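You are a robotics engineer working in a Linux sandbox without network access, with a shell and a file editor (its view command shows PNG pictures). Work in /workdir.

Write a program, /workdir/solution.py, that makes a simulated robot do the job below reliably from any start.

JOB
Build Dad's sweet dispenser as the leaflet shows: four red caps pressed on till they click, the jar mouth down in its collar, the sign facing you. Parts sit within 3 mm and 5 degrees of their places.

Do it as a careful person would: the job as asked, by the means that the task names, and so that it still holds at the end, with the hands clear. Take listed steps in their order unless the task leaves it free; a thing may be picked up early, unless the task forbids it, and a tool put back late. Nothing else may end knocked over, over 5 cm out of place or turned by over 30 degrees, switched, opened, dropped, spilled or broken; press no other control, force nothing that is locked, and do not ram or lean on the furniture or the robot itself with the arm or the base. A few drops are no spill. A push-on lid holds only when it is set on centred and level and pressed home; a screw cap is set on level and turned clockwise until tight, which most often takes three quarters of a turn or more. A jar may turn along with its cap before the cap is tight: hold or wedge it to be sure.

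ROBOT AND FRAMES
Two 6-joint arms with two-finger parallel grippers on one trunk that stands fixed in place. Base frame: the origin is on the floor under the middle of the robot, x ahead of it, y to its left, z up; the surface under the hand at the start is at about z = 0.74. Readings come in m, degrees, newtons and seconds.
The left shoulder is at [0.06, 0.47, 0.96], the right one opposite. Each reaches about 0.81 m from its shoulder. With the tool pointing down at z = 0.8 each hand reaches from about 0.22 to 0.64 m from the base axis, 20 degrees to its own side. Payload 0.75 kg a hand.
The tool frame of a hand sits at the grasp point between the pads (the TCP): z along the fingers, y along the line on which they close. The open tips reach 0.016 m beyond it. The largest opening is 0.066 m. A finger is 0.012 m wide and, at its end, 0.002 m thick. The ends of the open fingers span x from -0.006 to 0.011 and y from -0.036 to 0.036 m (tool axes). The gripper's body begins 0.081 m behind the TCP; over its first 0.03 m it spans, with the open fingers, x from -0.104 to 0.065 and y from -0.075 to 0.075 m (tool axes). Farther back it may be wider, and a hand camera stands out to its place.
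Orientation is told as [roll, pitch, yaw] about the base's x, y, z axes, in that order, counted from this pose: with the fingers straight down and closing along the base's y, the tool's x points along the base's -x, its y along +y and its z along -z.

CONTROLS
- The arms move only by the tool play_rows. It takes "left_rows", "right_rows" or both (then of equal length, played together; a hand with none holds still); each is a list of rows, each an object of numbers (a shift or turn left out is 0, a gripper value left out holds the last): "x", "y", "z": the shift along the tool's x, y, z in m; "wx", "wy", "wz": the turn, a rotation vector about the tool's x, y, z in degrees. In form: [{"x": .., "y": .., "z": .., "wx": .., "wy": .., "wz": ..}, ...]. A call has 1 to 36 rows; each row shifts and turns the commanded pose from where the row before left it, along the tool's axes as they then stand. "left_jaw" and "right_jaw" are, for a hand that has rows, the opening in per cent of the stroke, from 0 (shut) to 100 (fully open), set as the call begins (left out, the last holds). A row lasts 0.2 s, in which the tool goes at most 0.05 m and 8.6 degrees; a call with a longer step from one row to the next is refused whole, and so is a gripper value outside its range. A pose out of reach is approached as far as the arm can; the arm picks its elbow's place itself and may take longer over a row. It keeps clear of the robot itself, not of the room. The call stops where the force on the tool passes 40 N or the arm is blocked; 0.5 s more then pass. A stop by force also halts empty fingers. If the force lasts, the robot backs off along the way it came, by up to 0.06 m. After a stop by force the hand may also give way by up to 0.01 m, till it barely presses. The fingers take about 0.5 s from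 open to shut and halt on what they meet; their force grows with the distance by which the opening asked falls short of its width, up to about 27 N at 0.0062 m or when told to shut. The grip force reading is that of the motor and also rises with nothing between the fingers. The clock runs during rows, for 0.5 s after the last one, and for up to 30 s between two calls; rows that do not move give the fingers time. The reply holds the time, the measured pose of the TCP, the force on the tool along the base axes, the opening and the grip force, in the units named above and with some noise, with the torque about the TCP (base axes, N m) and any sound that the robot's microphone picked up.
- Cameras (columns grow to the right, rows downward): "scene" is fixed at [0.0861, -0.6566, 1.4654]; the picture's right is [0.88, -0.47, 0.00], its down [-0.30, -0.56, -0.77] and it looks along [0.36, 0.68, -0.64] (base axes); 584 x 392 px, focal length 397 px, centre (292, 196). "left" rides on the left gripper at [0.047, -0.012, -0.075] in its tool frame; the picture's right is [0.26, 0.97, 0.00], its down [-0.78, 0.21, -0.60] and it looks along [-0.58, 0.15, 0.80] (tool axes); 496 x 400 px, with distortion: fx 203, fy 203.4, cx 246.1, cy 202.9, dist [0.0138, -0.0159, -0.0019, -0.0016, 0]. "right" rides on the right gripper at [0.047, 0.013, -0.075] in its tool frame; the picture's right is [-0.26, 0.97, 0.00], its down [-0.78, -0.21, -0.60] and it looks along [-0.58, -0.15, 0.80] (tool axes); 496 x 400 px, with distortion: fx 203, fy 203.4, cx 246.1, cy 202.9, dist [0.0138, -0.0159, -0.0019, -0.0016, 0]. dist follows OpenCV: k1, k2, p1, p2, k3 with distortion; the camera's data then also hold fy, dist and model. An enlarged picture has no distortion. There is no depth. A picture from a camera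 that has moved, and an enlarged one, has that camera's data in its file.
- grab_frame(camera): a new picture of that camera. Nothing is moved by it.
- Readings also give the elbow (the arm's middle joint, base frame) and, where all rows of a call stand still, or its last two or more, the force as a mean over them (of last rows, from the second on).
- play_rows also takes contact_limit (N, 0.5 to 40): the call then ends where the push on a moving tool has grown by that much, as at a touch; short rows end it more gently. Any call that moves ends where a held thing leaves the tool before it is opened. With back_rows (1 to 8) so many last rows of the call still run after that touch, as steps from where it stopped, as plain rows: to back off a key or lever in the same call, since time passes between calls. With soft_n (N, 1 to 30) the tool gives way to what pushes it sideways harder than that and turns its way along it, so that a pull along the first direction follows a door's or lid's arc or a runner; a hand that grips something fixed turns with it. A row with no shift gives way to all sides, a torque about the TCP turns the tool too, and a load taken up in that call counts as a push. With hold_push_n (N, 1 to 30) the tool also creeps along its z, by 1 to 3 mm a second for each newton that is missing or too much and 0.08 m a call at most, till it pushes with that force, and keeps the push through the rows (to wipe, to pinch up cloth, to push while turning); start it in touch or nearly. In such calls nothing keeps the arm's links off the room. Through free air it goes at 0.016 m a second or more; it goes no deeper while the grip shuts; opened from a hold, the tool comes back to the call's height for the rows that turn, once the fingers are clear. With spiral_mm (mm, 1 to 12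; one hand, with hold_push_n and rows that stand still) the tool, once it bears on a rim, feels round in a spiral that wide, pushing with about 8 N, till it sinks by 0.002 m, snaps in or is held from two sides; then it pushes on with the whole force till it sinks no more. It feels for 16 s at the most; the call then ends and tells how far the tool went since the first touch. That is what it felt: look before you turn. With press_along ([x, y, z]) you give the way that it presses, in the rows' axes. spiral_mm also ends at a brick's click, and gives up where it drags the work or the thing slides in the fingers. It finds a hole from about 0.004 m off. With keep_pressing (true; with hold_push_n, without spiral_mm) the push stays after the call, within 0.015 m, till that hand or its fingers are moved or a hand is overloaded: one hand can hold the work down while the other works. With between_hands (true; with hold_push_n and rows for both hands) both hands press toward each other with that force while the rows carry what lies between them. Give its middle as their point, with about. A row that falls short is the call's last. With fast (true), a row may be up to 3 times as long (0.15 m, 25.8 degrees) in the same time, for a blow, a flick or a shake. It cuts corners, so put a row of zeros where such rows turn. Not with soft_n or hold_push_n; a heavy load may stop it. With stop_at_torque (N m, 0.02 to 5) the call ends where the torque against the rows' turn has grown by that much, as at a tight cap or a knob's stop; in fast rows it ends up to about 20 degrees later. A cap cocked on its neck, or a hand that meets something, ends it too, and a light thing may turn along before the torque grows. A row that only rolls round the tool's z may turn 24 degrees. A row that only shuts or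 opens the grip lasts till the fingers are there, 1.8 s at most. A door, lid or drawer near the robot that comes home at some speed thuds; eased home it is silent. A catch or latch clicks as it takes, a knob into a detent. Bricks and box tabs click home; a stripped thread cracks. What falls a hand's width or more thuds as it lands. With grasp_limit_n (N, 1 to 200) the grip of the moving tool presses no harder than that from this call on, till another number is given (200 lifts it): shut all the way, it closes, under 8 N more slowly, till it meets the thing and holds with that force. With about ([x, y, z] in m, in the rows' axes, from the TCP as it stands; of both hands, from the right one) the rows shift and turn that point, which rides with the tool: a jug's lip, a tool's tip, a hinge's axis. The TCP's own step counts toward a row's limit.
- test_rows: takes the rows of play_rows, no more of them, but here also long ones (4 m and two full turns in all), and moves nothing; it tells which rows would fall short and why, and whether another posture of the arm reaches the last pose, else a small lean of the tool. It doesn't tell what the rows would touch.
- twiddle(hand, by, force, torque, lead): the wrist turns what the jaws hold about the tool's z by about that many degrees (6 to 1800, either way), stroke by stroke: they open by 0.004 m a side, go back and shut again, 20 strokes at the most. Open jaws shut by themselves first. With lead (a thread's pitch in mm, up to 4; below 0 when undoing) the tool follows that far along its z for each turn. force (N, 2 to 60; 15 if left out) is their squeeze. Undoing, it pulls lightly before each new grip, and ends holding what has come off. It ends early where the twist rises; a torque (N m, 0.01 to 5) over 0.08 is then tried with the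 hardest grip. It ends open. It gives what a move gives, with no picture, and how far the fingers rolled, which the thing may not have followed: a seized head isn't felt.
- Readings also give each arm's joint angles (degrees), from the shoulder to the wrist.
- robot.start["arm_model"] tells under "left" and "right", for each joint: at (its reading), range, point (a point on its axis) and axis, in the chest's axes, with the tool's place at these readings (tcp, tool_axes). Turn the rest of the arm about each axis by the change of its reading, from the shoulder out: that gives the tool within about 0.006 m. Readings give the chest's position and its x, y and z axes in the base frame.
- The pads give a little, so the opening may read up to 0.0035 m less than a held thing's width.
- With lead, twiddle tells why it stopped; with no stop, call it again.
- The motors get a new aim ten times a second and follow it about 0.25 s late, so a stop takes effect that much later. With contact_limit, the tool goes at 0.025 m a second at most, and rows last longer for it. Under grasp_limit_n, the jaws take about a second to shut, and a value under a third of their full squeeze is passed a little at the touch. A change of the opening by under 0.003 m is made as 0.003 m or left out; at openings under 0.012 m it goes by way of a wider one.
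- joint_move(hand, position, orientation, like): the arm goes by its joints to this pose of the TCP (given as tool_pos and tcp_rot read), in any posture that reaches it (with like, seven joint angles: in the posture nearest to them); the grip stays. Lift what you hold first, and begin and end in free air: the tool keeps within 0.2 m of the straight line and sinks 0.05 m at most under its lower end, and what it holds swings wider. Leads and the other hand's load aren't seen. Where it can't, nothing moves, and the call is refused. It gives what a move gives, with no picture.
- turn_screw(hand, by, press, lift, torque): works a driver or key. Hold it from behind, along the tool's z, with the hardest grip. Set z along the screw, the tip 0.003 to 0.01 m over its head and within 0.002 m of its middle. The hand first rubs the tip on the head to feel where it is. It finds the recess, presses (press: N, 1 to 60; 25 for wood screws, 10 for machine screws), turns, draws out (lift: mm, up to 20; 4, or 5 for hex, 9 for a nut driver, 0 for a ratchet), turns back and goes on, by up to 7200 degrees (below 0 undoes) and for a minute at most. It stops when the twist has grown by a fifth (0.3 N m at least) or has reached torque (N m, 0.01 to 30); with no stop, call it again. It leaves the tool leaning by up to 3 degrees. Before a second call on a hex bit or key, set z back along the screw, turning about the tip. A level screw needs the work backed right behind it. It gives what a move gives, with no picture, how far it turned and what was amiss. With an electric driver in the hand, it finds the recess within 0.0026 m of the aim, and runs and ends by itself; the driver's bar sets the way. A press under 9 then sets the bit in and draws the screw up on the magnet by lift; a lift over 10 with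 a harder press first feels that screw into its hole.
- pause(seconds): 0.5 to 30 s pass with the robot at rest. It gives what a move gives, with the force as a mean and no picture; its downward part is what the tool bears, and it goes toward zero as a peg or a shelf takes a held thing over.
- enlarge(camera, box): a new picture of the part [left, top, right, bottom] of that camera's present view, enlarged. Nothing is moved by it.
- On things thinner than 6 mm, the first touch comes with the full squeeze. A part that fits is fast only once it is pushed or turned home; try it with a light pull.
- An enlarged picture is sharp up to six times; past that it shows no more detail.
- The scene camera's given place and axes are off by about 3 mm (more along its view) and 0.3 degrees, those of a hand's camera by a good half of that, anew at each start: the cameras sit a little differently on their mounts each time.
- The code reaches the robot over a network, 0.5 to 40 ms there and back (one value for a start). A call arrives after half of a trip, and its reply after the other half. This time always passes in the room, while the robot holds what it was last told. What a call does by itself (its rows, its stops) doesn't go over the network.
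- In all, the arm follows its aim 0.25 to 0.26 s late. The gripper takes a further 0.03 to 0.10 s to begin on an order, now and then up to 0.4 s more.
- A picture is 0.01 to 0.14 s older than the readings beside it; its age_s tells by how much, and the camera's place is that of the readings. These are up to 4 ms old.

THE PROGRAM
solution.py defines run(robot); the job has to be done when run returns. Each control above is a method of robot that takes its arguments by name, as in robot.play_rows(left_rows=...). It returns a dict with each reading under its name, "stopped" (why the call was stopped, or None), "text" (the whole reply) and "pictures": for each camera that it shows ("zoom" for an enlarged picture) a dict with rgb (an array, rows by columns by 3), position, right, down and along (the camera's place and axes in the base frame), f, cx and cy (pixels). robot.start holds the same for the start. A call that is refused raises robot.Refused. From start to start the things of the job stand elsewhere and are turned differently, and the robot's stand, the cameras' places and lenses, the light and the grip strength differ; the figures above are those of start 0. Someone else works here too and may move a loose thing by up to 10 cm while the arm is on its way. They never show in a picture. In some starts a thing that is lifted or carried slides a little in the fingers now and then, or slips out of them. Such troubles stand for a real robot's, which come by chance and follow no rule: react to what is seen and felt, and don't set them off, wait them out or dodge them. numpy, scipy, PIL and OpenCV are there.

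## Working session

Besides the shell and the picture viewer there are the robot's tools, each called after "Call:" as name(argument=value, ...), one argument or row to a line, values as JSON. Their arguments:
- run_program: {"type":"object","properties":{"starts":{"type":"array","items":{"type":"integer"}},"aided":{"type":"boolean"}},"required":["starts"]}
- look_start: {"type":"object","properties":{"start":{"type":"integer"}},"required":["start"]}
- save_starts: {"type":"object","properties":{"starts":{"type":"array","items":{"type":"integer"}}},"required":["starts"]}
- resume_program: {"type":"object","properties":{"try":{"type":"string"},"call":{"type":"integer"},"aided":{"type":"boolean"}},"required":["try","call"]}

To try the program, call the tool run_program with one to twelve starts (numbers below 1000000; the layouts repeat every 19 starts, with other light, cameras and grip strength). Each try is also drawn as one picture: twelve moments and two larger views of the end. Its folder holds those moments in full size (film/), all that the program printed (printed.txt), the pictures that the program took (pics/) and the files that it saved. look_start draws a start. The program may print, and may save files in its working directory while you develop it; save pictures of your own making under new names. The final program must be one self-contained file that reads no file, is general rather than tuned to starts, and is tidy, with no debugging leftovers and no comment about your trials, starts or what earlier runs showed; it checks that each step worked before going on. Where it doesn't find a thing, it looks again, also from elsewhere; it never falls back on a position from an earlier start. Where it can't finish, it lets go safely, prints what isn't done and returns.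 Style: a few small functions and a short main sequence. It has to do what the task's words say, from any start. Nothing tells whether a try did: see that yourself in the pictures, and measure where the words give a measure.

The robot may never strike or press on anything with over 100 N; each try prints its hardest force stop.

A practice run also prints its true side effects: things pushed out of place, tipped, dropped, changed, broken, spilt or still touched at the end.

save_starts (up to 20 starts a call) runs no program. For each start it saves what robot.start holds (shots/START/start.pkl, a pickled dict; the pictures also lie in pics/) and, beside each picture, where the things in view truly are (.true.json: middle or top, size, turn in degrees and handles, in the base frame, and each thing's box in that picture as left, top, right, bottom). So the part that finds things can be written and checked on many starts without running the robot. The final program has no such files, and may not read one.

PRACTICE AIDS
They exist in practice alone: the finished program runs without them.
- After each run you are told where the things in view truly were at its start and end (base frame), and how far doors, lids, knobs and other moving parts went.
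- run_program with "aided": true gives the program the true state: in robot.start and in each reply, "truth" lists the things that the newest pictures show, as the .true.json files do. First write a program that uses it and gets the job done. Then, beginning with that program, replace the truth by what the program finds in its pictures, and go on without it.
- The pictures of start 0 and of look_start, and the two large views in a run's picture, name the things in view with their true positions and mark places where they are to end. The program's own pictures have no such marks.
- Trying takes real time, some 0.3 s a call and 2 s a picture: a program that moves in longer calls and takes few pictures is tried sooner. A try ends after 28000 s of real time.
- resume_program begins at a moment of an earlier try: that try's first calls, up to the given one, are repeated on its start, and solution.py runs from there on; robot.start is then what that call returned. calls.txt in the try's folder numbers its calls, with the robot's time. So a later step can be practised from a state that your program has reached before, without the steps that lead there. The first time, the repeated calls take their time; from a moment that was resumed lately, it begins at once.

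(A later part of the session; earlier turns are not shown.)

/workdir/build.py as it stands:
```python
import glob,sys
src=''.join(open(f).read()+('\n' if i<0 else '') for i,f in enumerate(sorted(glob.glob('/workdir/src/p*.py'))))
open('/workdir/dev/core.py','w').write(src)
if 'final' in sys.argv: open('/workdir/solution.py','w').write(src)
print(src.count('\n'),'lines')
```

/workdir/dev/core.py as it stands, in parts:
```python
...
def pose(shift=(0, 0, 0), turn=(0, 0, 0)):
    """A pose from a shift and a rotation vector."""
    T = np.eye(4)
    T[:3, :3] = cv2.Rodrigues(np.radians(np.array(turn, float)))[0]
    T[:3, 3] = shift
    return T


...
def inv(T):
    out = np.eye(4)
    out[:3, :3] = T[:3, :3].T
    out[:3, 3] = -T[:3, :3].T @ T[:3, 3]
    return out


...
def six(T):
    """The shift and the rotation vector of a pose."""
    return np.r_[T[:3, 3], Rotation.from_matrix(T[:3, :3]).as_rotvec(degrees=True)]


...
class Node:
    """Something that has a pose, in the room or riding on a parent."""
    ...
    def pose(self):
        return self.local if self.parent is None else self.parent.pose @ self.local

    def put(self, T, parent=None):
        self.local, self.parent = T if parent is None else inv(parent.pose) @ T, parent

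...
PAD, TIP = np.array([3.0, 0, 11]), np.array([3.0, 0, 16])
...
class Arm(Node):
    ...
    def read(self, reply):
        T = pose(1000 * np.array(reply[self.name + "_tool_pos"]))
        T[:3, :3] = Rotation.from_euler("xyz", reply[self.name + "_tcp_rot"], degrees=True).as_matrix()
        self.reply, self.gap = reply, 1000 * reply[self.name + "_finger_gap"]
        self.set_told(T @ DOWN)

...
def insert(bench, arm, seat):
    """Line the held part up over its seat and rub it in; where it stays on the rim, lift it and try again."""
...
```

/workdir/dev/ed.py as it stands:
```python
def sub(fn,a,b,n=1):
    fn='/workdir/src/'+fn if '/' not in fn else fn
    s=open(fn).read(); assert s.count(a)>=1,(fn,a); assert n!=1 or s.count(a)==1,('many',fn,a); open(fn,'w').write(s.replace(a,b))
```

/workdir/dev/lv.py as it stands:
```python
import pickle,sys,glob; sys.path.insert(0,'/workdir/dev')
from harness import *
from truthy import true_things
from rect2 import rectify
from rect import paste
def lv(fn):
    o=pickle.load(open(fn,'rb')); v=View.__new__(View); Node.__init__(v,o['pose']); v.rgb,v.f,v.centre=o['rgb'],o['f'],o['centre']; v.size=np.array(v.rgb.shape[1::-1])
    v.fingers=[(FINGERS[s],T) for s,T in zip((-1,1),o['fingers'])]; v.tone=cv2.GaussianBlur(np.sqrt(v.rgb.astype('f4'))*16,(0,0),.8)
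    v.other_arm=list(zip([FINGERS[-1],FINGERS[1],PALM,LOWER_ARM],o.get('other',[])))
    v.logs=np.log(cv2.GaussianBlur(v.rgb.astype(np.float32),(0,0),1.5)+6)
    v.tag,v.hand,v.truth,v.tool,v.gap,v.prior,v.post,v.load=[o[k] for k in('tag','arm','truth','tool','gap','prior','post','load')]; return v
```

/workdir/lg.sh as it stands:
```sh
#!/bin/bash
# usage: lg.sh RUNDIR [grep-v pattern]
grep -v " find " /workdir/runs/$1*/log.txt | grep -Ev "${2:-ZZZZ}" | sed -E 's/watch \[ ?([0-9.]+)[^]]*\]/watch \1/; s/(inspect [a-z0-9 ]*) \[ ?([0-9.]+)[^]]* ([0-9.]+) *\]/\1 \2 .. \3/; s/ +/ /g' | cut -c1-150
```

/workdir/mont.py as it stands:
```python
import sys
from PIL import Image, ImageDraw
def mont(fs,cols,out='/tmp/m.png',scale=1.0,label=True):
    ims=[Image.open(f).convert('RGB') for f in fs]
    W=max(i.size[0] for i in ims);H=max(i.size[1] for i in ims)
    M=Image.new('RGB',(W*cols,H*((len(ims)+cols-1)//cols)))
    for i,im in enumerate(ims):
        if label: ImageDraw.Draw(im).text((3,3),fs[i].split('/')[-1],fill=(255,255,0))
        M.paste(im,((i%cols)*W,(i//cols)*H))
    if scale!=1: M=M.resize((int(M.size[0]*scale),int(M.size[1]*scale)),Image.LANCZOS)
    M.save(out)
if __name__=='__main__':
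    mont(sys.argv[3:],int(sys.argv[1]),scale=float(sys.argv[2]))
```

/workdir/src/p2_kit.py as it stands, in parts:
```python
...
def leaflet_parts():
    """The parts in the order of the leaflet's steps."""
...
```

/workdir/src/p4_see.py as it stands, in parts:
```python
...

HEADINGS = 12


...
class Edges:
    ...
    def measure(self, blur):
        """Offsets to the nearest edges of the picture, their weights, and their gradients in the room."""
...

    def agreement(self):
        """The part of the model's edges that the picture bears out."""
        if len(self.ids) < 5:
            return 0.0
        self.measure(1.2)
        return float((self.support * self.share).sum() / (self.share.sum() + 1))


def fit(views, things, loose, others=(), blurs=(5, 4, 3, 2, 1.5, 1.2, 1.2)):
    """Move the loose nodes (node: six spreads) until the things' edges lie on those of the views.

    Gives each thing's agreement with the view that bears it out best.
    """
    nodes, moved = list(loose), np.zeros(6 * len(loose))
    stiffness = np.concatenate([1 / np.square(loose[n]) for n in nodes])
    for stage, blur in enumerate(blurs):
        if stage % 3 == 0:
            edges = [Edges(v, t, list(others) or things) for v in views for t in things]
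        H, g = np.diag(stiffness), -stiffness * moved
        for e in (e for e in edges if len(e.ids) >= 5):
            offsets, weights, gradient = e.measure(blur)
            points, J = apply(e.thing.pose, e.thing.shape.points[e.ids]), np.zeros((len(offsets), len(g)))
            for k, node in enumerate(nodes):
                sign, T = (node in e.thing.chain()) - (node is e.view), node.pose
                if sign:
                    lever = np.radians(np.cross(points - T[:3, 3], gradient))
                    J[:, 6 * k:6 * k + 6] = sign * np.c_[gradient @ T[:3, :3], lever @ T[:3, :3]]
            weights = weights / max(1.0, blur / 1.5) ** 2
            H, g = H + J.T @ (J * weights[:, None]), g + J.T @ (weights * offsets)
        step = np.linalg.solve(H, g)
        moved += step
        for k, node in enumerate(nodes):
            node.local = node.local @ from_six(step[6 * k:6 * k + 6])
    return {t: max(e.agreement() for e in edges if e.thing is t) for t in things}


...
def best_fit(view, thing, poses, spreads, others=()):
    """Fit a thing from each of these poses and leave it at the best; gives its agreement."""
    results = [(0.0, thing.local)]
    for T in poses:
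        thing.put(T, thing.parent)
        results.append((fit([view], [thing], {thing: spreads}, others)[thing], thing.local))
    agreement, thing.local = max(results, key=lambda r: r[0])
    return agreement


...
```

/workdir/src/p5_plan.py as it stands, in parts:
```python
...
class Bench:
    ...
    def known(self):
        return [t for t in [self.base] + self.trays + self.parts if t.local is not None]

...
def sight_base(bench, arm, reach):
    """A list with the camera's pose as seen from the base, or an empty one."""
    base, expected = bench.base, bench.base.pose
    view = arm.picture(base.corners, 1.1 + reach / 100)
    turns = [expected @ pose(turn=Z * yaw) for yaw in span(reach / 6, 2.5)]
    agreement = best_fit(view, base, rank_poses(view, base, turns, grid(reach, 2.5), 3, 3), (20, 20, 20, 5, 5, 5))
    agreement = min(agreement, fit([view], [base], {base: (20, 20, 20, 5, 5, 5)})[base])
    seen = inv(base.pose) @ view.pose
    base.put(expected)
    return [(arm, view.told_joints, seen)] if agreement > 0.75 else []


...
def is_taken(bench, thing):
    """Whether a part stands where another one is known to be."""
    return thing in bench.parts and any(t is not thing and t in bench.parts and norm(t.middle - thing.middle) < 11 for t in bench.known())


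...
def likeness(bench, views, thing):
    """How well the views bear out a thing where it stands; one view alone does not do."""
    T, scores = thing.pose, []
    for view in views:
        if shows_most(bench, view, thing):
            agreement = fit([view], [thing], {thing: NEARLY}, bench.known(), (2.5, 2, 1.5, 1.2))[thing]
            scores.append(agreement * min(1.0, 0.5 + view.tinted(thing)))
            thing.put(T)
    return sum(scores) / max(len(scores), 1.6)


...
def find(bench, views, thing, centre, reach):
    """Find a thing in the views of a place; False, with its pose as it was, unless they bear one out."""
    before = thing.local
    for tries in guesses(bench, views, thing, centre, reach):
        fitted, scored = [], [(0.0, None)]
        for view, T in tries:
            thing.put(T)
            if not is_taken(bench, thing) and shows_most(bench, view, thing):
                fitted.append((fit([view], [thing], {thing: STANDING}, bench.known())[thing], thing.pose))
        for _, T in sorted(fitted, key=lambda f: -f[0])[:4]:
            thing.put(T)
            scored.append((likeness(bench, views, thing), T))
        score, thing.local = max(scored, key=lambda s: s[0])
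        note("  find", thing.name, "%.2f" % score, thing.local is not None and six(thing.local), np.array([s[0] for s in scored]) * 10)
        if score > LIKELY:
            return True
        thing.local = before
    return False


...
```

View /tmp/m.png

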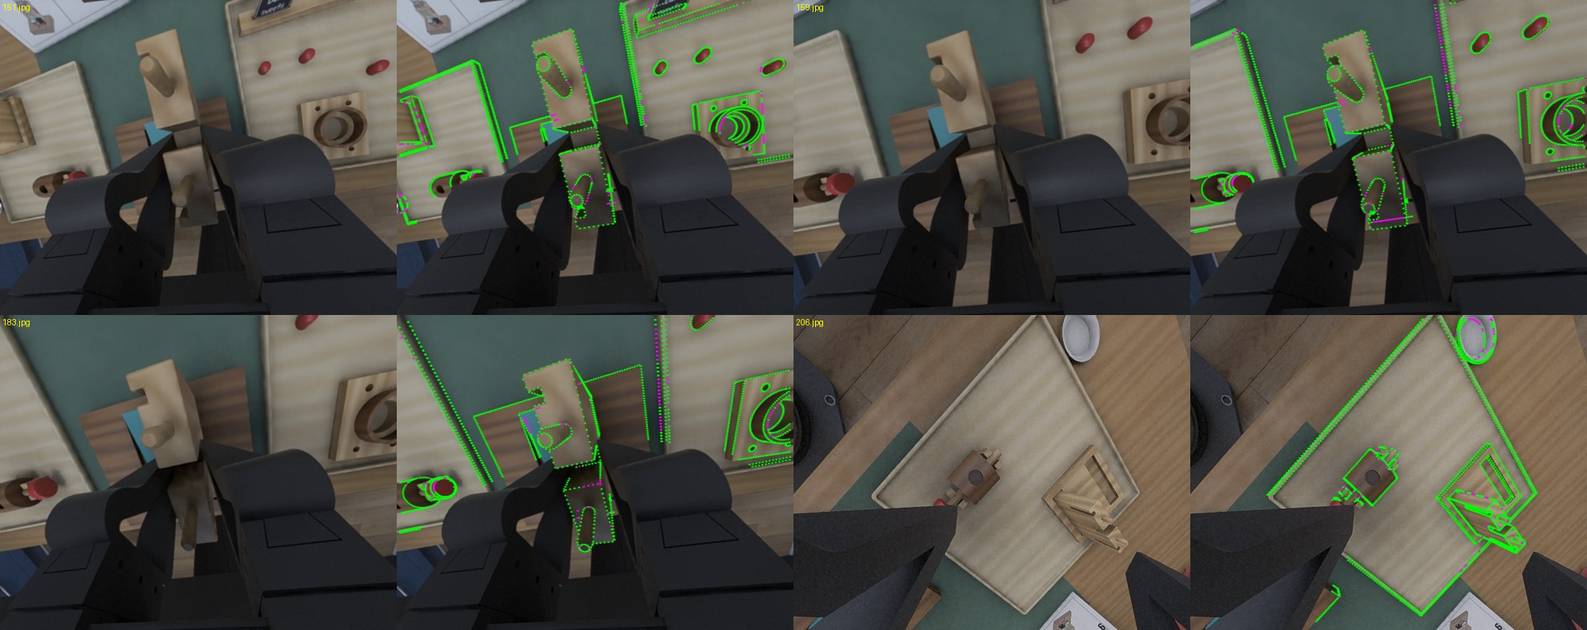

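```bash
cd /workdir && ./lg.sh 032_start38 | grep "in hand" | sed -n '5,11p' | cut -c1-90; echo; ./lg.sh 032_start48 "grasp|gap" | awk -F'[# ]' '$2>=222 && $2<=325' | grep -vE "lower (6|7|5)" | cut -c1-100
```

```text
#151 in hand [9.4] [-0.4 -0.5 -0.2 0.8 -0.3 0.4]
#153 in hand [9.4] [ 0.1 -0. 0.2 -0. 0.2 0. ]
#159 in hand [9.3] [ 0. 0.1 -0.4 -1.2 2.5 -0.5]
#165 in hand [9.5] [ 0.1 0. -0.1 -0.2 3.2 -0.1]
#171 in hand [6.7 8.7 8.7 8.7 8.7] [ 0.1 0. -0.2 -0.2 4.7 0. ]
#177 in hand [9.5] [-0. 0.1 -0.2 0.2 2.5 0. ]
#183 in hand [9.4] [ 0.1 0. -0.1 -0.7 2.5 -0.7]

#224 in hand [8.2] [ 0.1 -0.4 -0.9 -0. -0.9 0.2]
#224 watch 8.2 [ 0.6 0. 2.1 -0.3 -0.1 0.1]
#226 in hand [8.1] [ 0. -0.1 -0. 0.1 -0. 0. ]
#226 watch 8.1 [ 0.6 0.2 -0.6 -0. -0.3 -0. ]
#229 rub 44.0 [ 0.1 -0.9 42.6 -0.4 0.1 -0.5]
#230 rub 30.7 [-0.1 -0.1 30.8 -0.2 0.1 -0.2]
#231 rub 9.8 [ 0.1 -0.1 9.6 -0.2 -0.1 -0.1]
#232 rub -5.0 [ 0.6 1.2 0.4 0.1 -0.4 -0.2]
#237 inspect drum 8.4 [ 0.7 0.3 -0.3 -0.2 -0.2 -0.3]
#237 plan acrylic pane right True 4.5 [ -4.4 0. 59.8 -0. -160. -0. ]
#249 in hand [7.6] [-0.3 0.2 -1.7 -0.6 0.4 -0.1]
#249 watch 7.6 [ 0.4 1.4 2.4 -0.4 -0.6 0.3]
#251 in hand [6.7 3.1 3.3 3.5 4. ] [ 0. 0. 0.5 0.1 0.6 -0.1]
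#251 watch 6.8 [-1.4 -0.3 -0.8 -0.1 0.8 -0.1]
#254 rub 55.0 [-2.8 -0.5 62.1 0.7 0.7 0.4]
#256 in hand [7.1 3.1 3.4 3.5 3.3] [ 0. -0. -0.2 0.1 0.1 0.1]
#256 watch 7.1 [-1. 0.8 -0.4 -0.1 -0.1 1. ]
#259 rub 55.0 [ 3.7 -0.6 48.2 -0.4 -0.8 -0.1]
#260 rub 27.2 [ 3.9 0.5 23.9 -0.1 -0.4 -0.3]
#261 rub 2.9 [ 3.4 0.1 3. -0.2 -0.3 -0.3]
#262 rub -5.0 [-0.5 0.7 2.3 0.1 0.7 -0.1]
#263 rub -8.0 [-0.4 0.8 2.2 0.2 0.7 -0.1]
#268 inspect acrylic pane 8.5 [-0.1 0.4 1.4 0.3 0.6 1. ]
#268 plan back panel right True 9.0 [ -8.1 0. 61.5 173.9 0. -46.6]
#279 in hand [9.9] [-0.7 -0.7 5.5 -1.3 2.4 0.2]
#279 watch 9.8 [-0.6 0.3 0.8 -0.4 0.1 0.2]
#281 in hand [9.6] [-0.1 -0.3 2. -0.4 0.6 -0.1]
#281 watch 9.6 [-0.3 -0. 0.2 0.2 0.4 -0.3]
#284 rub 55.0 [-1.1 -0.2 53.2 -0.1 -0. -0.1]
#285 rub 40.5 [-6.4 0.3 49.9 0.2 1.4 -0.3]
#286 rub 30.6 [-6.1 0.7 39.9 0.6 1.2 -0.1]
#287 rub 18.9 [-10. 1.3 32.1 1. 1.7 -0. ]
#288 rub 11.1 [-10.8 0.6 23.3 1.2 1.6 0.3]
#289 rub 2.3 [-11.4 0.9 14.7 1.4 1.8 0.2]
#290 rub -5.0 [-10.7 1. 7.6 1.3 1.7 0.2]
#291 rub -5.0 [-6.8 0.6 2.8 0.8 1.1 0.3]
#292 rub -5.0 [-5.4 1.8 0.5 0.8 1. -0.2]
#297 inspect back panel 5.1 [-0.2 -0.1 0.1 0.1 -0.4 -0.4]
#297 inspect again 5.6 [-0.3 -0.1 3.9 0.5 2. 2.3]
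#297 plan top plate right True 6.1 [ 6.4 -1.7 29.3 -20.9 -158.8 -3.7]
#309 in hand [9.8] [ 0.3 0.8 -0.4 0.3 0.1 0.1]
#309 watch 9.8 [ 1.6 -1. 0.7 0. -0.2 -0.4]
#310 lower 31.5 [-0.4 -1.2 30.7 -0.2 0. 0.2]
#311 in hand [9.8] [ 0. -0. 0. -0. -0. -0.]
#311 watch 9.8 [ 1. 0.5 -0.6 0.2 0. -0. ]
#312 lower 27.5 [ 0.2 -1.2 27.7 -0. 0.2 -0.1]
#313 lower 24.5 [ 0.4 -1.5 25.6 -0.2 0. 0.2]
#314 rub 15.5 [-0.2 -0.6 16.9 0.2 -0.2 0.5]
#315 rub 10.8 [-1. 0.6 15.4 0.3 0.2 0.4]
#316 rub 3.3 [-3.1 1.6 11.7 1. 0.6 0.3]
#317 rub -7.9 [-6.2 2.4 10.1 1.8 1.5 0.7]
#318 rub -11.0 [-6.3 2.9 8.8 1.7 1.7 0.8]
#319 lower 31.5 [ 0.4 -1.2 31.4 0. -0. -0. ]
#320 in hand [9.7] [-0.2 -0. -0.4 -0.2 8.6 1.4]
#320 watch 9.7 [-0.3 0.5 0.1 0.2 -0. 0. ]
#321 lower 27.5 [-0.7 -1. 29.3 -0.2 0.1 0.2]
#322 lower 24.5 [-0. 0.9 25.4 -0. 0.2 -0. ]
#323 rub 15.5 [-0.8 -1. 16.5 0.3 -0.4 0.1]
#324 rub 9.5 [-3.1 -1.3 11.6 0.4 0.2 0.8]
#325 rub -5.0 [-5. 0.6 10.8 1.1 1. 0.7]
```

```bash
cd /workdir && python3 mont.py 2 0.8 runs/032_start48/v/{237,251,268,279,281,297}.jpg
```

```text
(no output)
```

View /tmp/m.png

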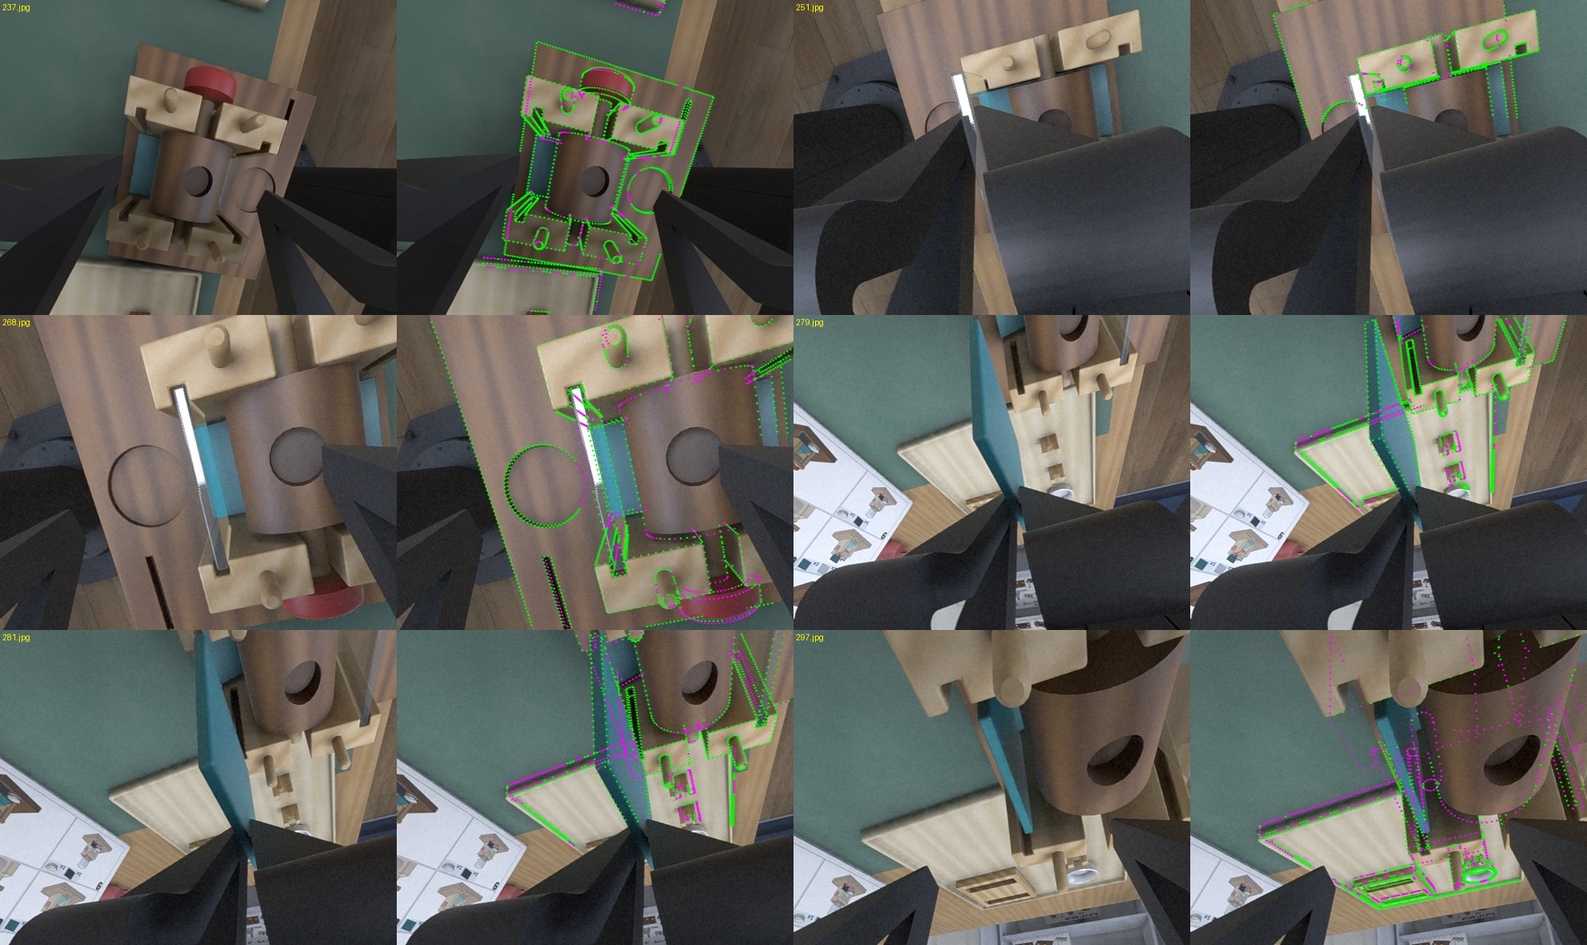

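```bash
cd /workdir && f(){ ./lg.sh $1 "gap" | awk -F'[# ]' -v a=$2 -v b=$3 '$2>=a && $2<=b' | grep -vE "lower (6|7|5)" | cut -c1-100; echo; }; f 032_start52 214 246; f 032_start47 252 334; f 032_start40 278 314; grep -hE "^#(28[3-5]) " runs/032_start40/moves.txt | sed -E 's/ +/ /g' | cut -c1-210;  grep -hE "^#(20[1-4]|27[2-4]) " runs/032_start47/moves.txt | sed -E 's/ +/ /g' | cut -c1-210
```

```text
#214 rub -5.0 [ 1.1 0.3 0.4 0.2 -0.6 -0.1]
#219 inspect drum 8.9 [-1.2 -0.1 -0.1 0.2 -0.1 -0.3]
#219 plan acrylic pane right True 1.0 [ 4.9 0. 60.8 -0. -170. -0. ]
#226 grasp acrylic pane [-0.1 0.9 -0.2 -0.3 -0.1 0. ]
#231 in hand [9.6] [-0.3 -1.3 5.4 -0.5 0.7 0.1]
#231 watch 9.5 [ 0.2 -0.4 -0.4 0.2 -0. -0.2]
#233 in hand [9.6] [-0.5 -0.7 3. 0.6 0.3 0.3]
#233 watch 9.6 [-0.7 -0.1 0.2 -0. 0.2 0. ]
#236 rub 55.0 [ 0.6 0.2 51.9 0.2 -0.5 -0.2]
#237 rub 36.7 [-5. 0.4 45.4 0.5 0.9 0.5]
#238 rub 24.4 [-8. 1. 42.3 1.1 1.9 0.4]
#239 rub 21.3 [-2.2 2. 30.9 0.8 0.7 0.4]
#240 rub 9.9 [ 3. 2.6 17.3 0.5 -0.3 0.3]
#241 rub -3.7 [ 2.5 2.7 1.1 0.5 -0.5 0.3]
#246 inspect acrylic pane 6.9 [ 0.4 0.1 -1.7 -0.9 -0.1 0.2]
#246 inspect again 7.1 [ 1.1 -0.3 -6.1 -0.7 -1.2 0. ]
#246 STUCK the acrylic pane does not sit right

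#252 rub 6.1 [-0.2 1.2 7.9 -0.1 -0.2 0. ]
#253 rub -5.0 [ 0.3 0.8 -0.2 0.1 -0.5 -0.1]
#258 inspect drum 8.7 [ 0.8 0.8 0.1 0.1 -0.2 -0.4]
#258 plan acrylic pane right True 0.4 [ 4.9 0. 60.8 -0. -170. -0. ]
#261 STUCK the acrylic pane does not stand as planned
#268 plan acrylic pane right True 0.4 [ 4.9 0. 60.8 -0. -170. -0. ]
#274 STUCK something is in the way of the right hand
#282 plan acrylic pane right True 0.4 [ 4.9 0. 60.8 -0. -170. -0. ]
#284 STUCK the acrylic pane is not where it was
#310 plan acrylic pane right True 0.4 [ 4.9 0. 60.8 -0. -170. -0. ]
#317 grasp acrylic pane [ 1.1 -0.8 1.7 -0.1 -0. 0.1]
#321 in hand [9.3] [ 0.7 -0.3 -4.7 -0.1 -1.1 0.6]
#321 watch 9. [ 1.2 -1. -0.7 0.1 -0.1 0.1]
#323 in hand [9.3] [ 0.1 -0.3 -0.6 0.6 0.6 -0.7]
#323 watch 9.4 [-0. -0. 0.4 0. -0.1 -0.1]
#326 rub 55.0 [ 2.4 -0. 52.2 -0. -0.5 0.4]
#327 rub 37.5 [ 1.2 0.3 35.1 0.1 -0.4 0.4]
#328 rub 14.1 [ 0.9 0.3 13.5 0.1 -0. 0.1]
#329 rub -5.0 [-2.4 1.3 6.6 0.4 0.7 0.2]
#330 rub -5.0 [-2.8 1.3 6.6 0.5 0.8 0.3]
#331 rub -8.0 [-3.2 1.7 6.5 0.8 0.9 0.2]
#332 rub -11.0 [-4.4 1.6 6.6 0.7 1.3 0.3]
#334 in hand [9.2] [ 0.7 0.5 -3.5 0.6 -1. 0.7]
#334 watch 9.2 [-0.1 -0.1 -0. -0. -0.1 -0.2]
#334 STUCK the acrylic pane has slid in the fingers

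#280 inspect acrylic pane 8.6 [-0.1 0.5 0.7 0.2 0.6 0.9]
#280 plan back panel right True 4.5 [ -8.1 0. 61.5 173.9 0. -46.6]
#285 STUCK something is in the way of the right hand
#293 plan back panel right True 4.6 [ -8.1 0. 61.5 173.9 0. -46.6]
#299 grasp back panel [-1.2 -0.5 -0. 0.1 -0.1 -0.1]
#303 in hand [9.7] [ 0.3 -0.5 2.4 -0.3 1.9 0.1]
#303 watch 9.8 [-0.7 0.4 0.2 -0.1 0.3 -0.1]
#305 in hand [9.8] [-0.2 -0.8 4. -0.8 1.3 0.1]
#305 watch 9.8 [-0.1 0.1 -0.3 0. 0.1 0. ]
#308 rub 55.0 [-0.5 0.7 55.7 0.2 0.2 -0.1]
#309 rub 48.1 [-2.7 2.7 54.3 0.4 1. -0.3]
#310 rub 40.8 [-4.8 2.9 52. 0.7 1.4 0. ]
#311 rub 34.1 [-7. 5.2 51.2 0.9 2. -0.5]
#312 rub 28.7 [-8.9 6.8 50.8 1.5 2.7 -0.6]
#314 in hand [8.1] [ 1.1 0.9 -1.5 1. 3.4 -0.8]
#314 watch 9.3 [-0.2 0. 0.2 0.1 -0.2 -0.3]
#314 STUCK the back panel has slid in the fingers

#283 r rows 3 want [-0.4 0.1 -0.1] miss [-0.2 0.6 0.1] dq [ 0. 0. -0. 0.1 0.1 -0. ] lag [ 0.2 -0.6 0.4 -0.9 -0.2 0.3] h ++++-- droop [-0. -1.1 -0.3 -0.8 -0.1 0.5] slack [0.3 0.5 0.7] gap 19.6 F [-0.2 -0.8 2.5] 
#284 r rows 5 want [ 2.2 7.1 -18.2] miss [4.8 2.7 6.5] dq [ 0.2 -0.4 -0.7 0.3 -0.1 0.1] lag [ 0.1 -0.2 -0.3 -1.1 -0.1 0.1] h ++---- droop [-0. -1.1 -0.3 -0.8 -0.1 0.5] slack [0.3 0.5 0.7] gap 19.6 F [-8.1 -0.9 
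#285 r rows 8 want [ -1.2 -15.3 26.3] miss [3.3 1.1 4.2] dq [ 0.1 -0.2 -0.4 0.2 -0.1 -0. ] lag [-0.3 -1.4 -0.6 -1. -0. 0.8] h ----++ droop [-0. -1.1 -0.3 -0.8 -0.1 0.5] slack [0.3 0.5 0.7] gap 19.6 F [ 2.5 0.2 
#201 l rows 6 want [ 20.5 1.1 -38.3] miss [-1.1 -4. 1.5] dq [-0.5 -0.2 -0. -0. 0. -0.4] lag [ 0.6 0.8 -0.7 0.8 0. -0.1] h ++-+-- droop [-0.1 -0.4 -0.2 0.7 0.1 -0.2] slack [0.3 1. 0.5] gap 34.0 F [-7.3 4.3 2.9] 
#202 l rows 4 want [ 4.6 4. -7.5] miss [-0.2 -1.6 0.1] dq [-0.3 0.1 -0.2 0.4 0.4 -0.8] lag [ 0.8 0.6 -0.5 0.3 -0.4 0.5] h ++-+-- droop [ 0. -0.3 -0.2 0.8 0.1 -0.1] slack [0.4 1. 0.5] gap 34.0 F [-7.6 3.7 3.1] 
#203 l rows 4 want [ 0.2 1.6 -0.1] miss [2.4 0.2 6.2] dq [ 0.2 -0.7 -0.2 -0.7 0. 0.6] lag [ 0.4 -0.6 0.4 1.3 -0.2 -0.4] h +-+--+ droop [ 0.1 -0.4 -0.2 0.5 -0.2 0.2] slack [0.5 1. 0.4] gap 34.0 F [ 7.5 -4.8 -4.3
#204 l rows 13 want [-56.7 0.3 94.9] miss [ 0.5 -1.4 5.5] dq [-0. -0.8 0.1 -0.1 -0.5 0.1] lag [-0.3 -0.5 0.1 0.6 0.3 0.2] h --+-++ droop [ 0.1 -0.4 -0.2 0.5 -0.2 0.2] slack [0.5 1. 0.4] gap 34.0 F [ 6.9 -4.3 -3
#272 r rows 4 want [ 0.8 5.9 -7.4] miss [-1.4 -1.2 0.1] dq [-0.2 -0.1 0.2 0.1 0.2 0.1] lag [ 1. -0.3 0.5 -0.7 -0.6 0.9] h ++++-+ droop [ 0.5 -1.1 0.3 -0.6 -0.5 0.8] slack [0.2 0.7 0.3] gap 20.3 F [ 9.6 -1.8 3.4
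#273 r rows 4 want [ 1.4 3.2 -11.2] miss [ 3.8 -3. 10.8] dq [-0.3 -1.3 0.1 0. -0.4 0.2] lag [ 1.2 1. 0.4 -0.7 -0.2 0.4] h ++++-- droop [ 0.6 -1.1 0.3 -0.7 -0.5 0.8] slack [0.3 0.8 0.3] gap 20.3 F [ 3.4 -3.8 12.
#274 r rows 9 want [-1.2 -6.6 39. ] miss [-2.2 3.5 1.8] dq [ 0.4 -0.6 0.6 0.1 -0.1 0.3] lag [-0.1 -1.3 -0.6 -0.7 -0.5 0.7] h ----++ droop [ 0.6 -1.1 0.3 -0.7 -0.5 0.8] slack [0.3 0.8 0.3] gap 20.3 F [ 0.5 0.9 -
```

```bash
cd /workdir
python3 - <<'E'
import sys; sys.path.insert(0,'dev')
from ed import sub
sub('p4_see.py',"            weights = weights / max(1.0, blur / 1.5) ** 2\n","            weights = weights / max(1.0, weights.sum() / TRUST) / max(1.0, blur / 1.5) ** 2\n")
sub('p4_see.py',"HEADINGS = 12\n","HEADINGS, TRUST = 12, 25\n")
sub('p4_see.py','''    def agreement(self):
        """The part of the model's edges that the picture bears out."""
        if len(self.ids) < 5:
            return 0.0
        self.measure(1.2)
        return float((self.support * self.share).sum() / (self.share.sum() + 1))
''','''
def agreement(edges):
    """The part of these model edges that the pictures bear out."""
    edges = [e for e in edges if len(e.ids) >= 5]
    for e in edges:
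        e.measure(1.2)
    return float(sum((e.support * e.share).sum() for e in edges) / (sum(e.share.sum() for e in edges) + 1))
''')
sub('p4_see.py','''    Gives each thing's agreement with the view that bears it out best.
''','''    One thing in one view counts as TRUST measurements at most, as its errors go together. Gives the agreement.
''')
sub('p4_see.py',"    return {t: max(e.agreement() for e in edges if e.thing is t) for t in things}","    return agreement(edges)")
sub('p4_see.py','''{thing: spreads}, others)[thing], thing.local))
    agreement, thing.local = max(results, key=lambda r: r[0])
    return agreement''','''{thing: spreads}, others), thing.local))
    best, thing.local = max(results, key=lambda r: r[0])
    return best''')
s=open('src/p5_plan.py').read()
s=s.replace(")[base])","))").replace("1.2))[thing]","1.2))").replace("bench.known())[thing]","bench.known())").replace("agreement","score"); open('src/p5_plan.py','w').write(s)
E
grep -n "fit(" src/p5_plan.py; python3 build.py; cat > /tmp/t1.py <<'E'
import sys; sys.path.insert(0,'/workdir/dev')
from lv import *
K={t.name:t for t in leaflet_parts()}
for run,n in (('48',279),('52',231),('40',303),('47',321),('48',249),('38',151)):
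    v=lv('/workdir/runs/032_start%s/v/%d.pkl'%(run,n)); p=K[v.load]; print(run,n,v.load)
    for trust in (1e9,60,25,10):
        core.TRUST=trust; hold=Node(v.tool@pose(PAD)); h0=hold.local; p.put(v.prior[v.load],hold)
        a=fit([v],[p],{hold:(2,0.6,2,0.6,2,0.6)}); print('  ',trust,'%.2f'%a,six(inv(h0)@hold.local))
E
python3 /tmp/t1.py
```

```text
154:    def misfit(values):
167:    return np.abs(misfit(values)[:6 * len(sightings)]).reshape(-1, 6).max(1)
177:            if best_fit(view, base, rank_poses(view, base, turns, grid(210, 6), 4, 8), (20, 20, 15, 4, 4, 5)) > 0.7:
188:    score = best_fit(view, base, rank_poses(view, base, turns, grid(reach, 2.5), 3, 3), (20, 20, 20, 5, 5, 5))
189:    score = min(score, fit([view], [base], {base: (20, 20, 20, 5, 5, 5)}))
243:            score = fit([view], [thing], {thing: NEARLY}, bench.known(), (2.5, 2, 1.5, 1.2))
283:                fitted.append((fit([view], [thing], {thing: STANDING}, bench.known()), thing.pose))
337:    if best_fit(view, thing, poses, STANDING, bench.known()) > SURE:
1661 lines
48 279 back panel
   1000000000.0 0.98 [-0.58 -0.26  3.09 -0.94  1.66  0.11]
   60 0.95 [-0.4  -0.18  2.59 -0.82  1.24  0.12]
   25 0.94 [-0.31 -0.    1.55 -0.67  0.81  0.09]
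   10 0.90 [-0.27  0.15  0.66 -0.5   0.53  0.09]
52 231 acrylic pane
   1000000000.0 0.97 [ 0.22 -0.77  2.14 -0.18  0.68 -0.03]
   60 0.97 [ 0.22 -0.77  2.14 -0.18  0.68 -0.03]
   25 0.97 [ 0.22 -0.77  2.14 -0.18  0.68 -0.02]
   10 0.96 [ 0.4  -0.52  0.92 -0.02  0.64 -0.13]
40 303 back panel
   1000000000.0 0.96 [ 0.35 -0.34  1.59 -0.16  1.62 -0.  ]
   60 0.96 [ 0.35 -0.34  1.59 -0.16  1.62 -0.  ]
   25 0.94 [ 0.35 -0.21  0.93 -0.08  1.37 -0.04]
   10 0.93 [ 0.35 -0.12  0.37 -0.02  1.14 -0.06]
47 321 acrylic pane
   1000000000.0 0.90 [ 0.34 -0.41 -3.21 -0.18 -1.12  0.44]
   60 0.90 [ 0.34 -0.41 -3.21 -0.18 -1.12  0.44]
   25 0.90 [ 0.32 -0.42 -3.12 -0.19 -1.12  0.44]
   10 0.92 [ 0.11 -0.55 -2.1  -0.25 -1.1   0.41]
48 249 acrylic pane
   1000000000.0 0.73 [-0.53  0.14 -0.94 -0.58  0.4  -0.18]
   60 0.73 [-0.53  0.14 -0.94 -0.58  0.4  -0.18]
   25 0.73 [-0.53  0.14 -0.94 -0.58  0.4  -0.18]
   10 0.73 [-0.57  0.13 -0.9  -0.58  0.35 -0.18]
38 151 right side board
   1000000000.0 0.95 [-0.42 -0.5  -0.23  0.73 -0.27  0.4 ]
   60 0.94 [-0.42 -0.44 -0.23  0.67 -0.28  0.36]
   25 0.94 [-0.42 -0.3  -0.23  0.51 -0.28  0.27]
   10 0.94 [-0.41 -0.15 -0.22  0.33 -0.25  0.18]
```

```bash
cd /workdir && wc -l src/*.py
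```

```text
  217 src/p1_geo.py
  110 src/p2_kit.py
  249 src/p3_arm.py
  179 src/p4_see.py
  340 src/p5_plan.py
  160 src/p6_grip.py
  353 src/p7_job.py
   53 src/p8_main.py
 1661 total
```

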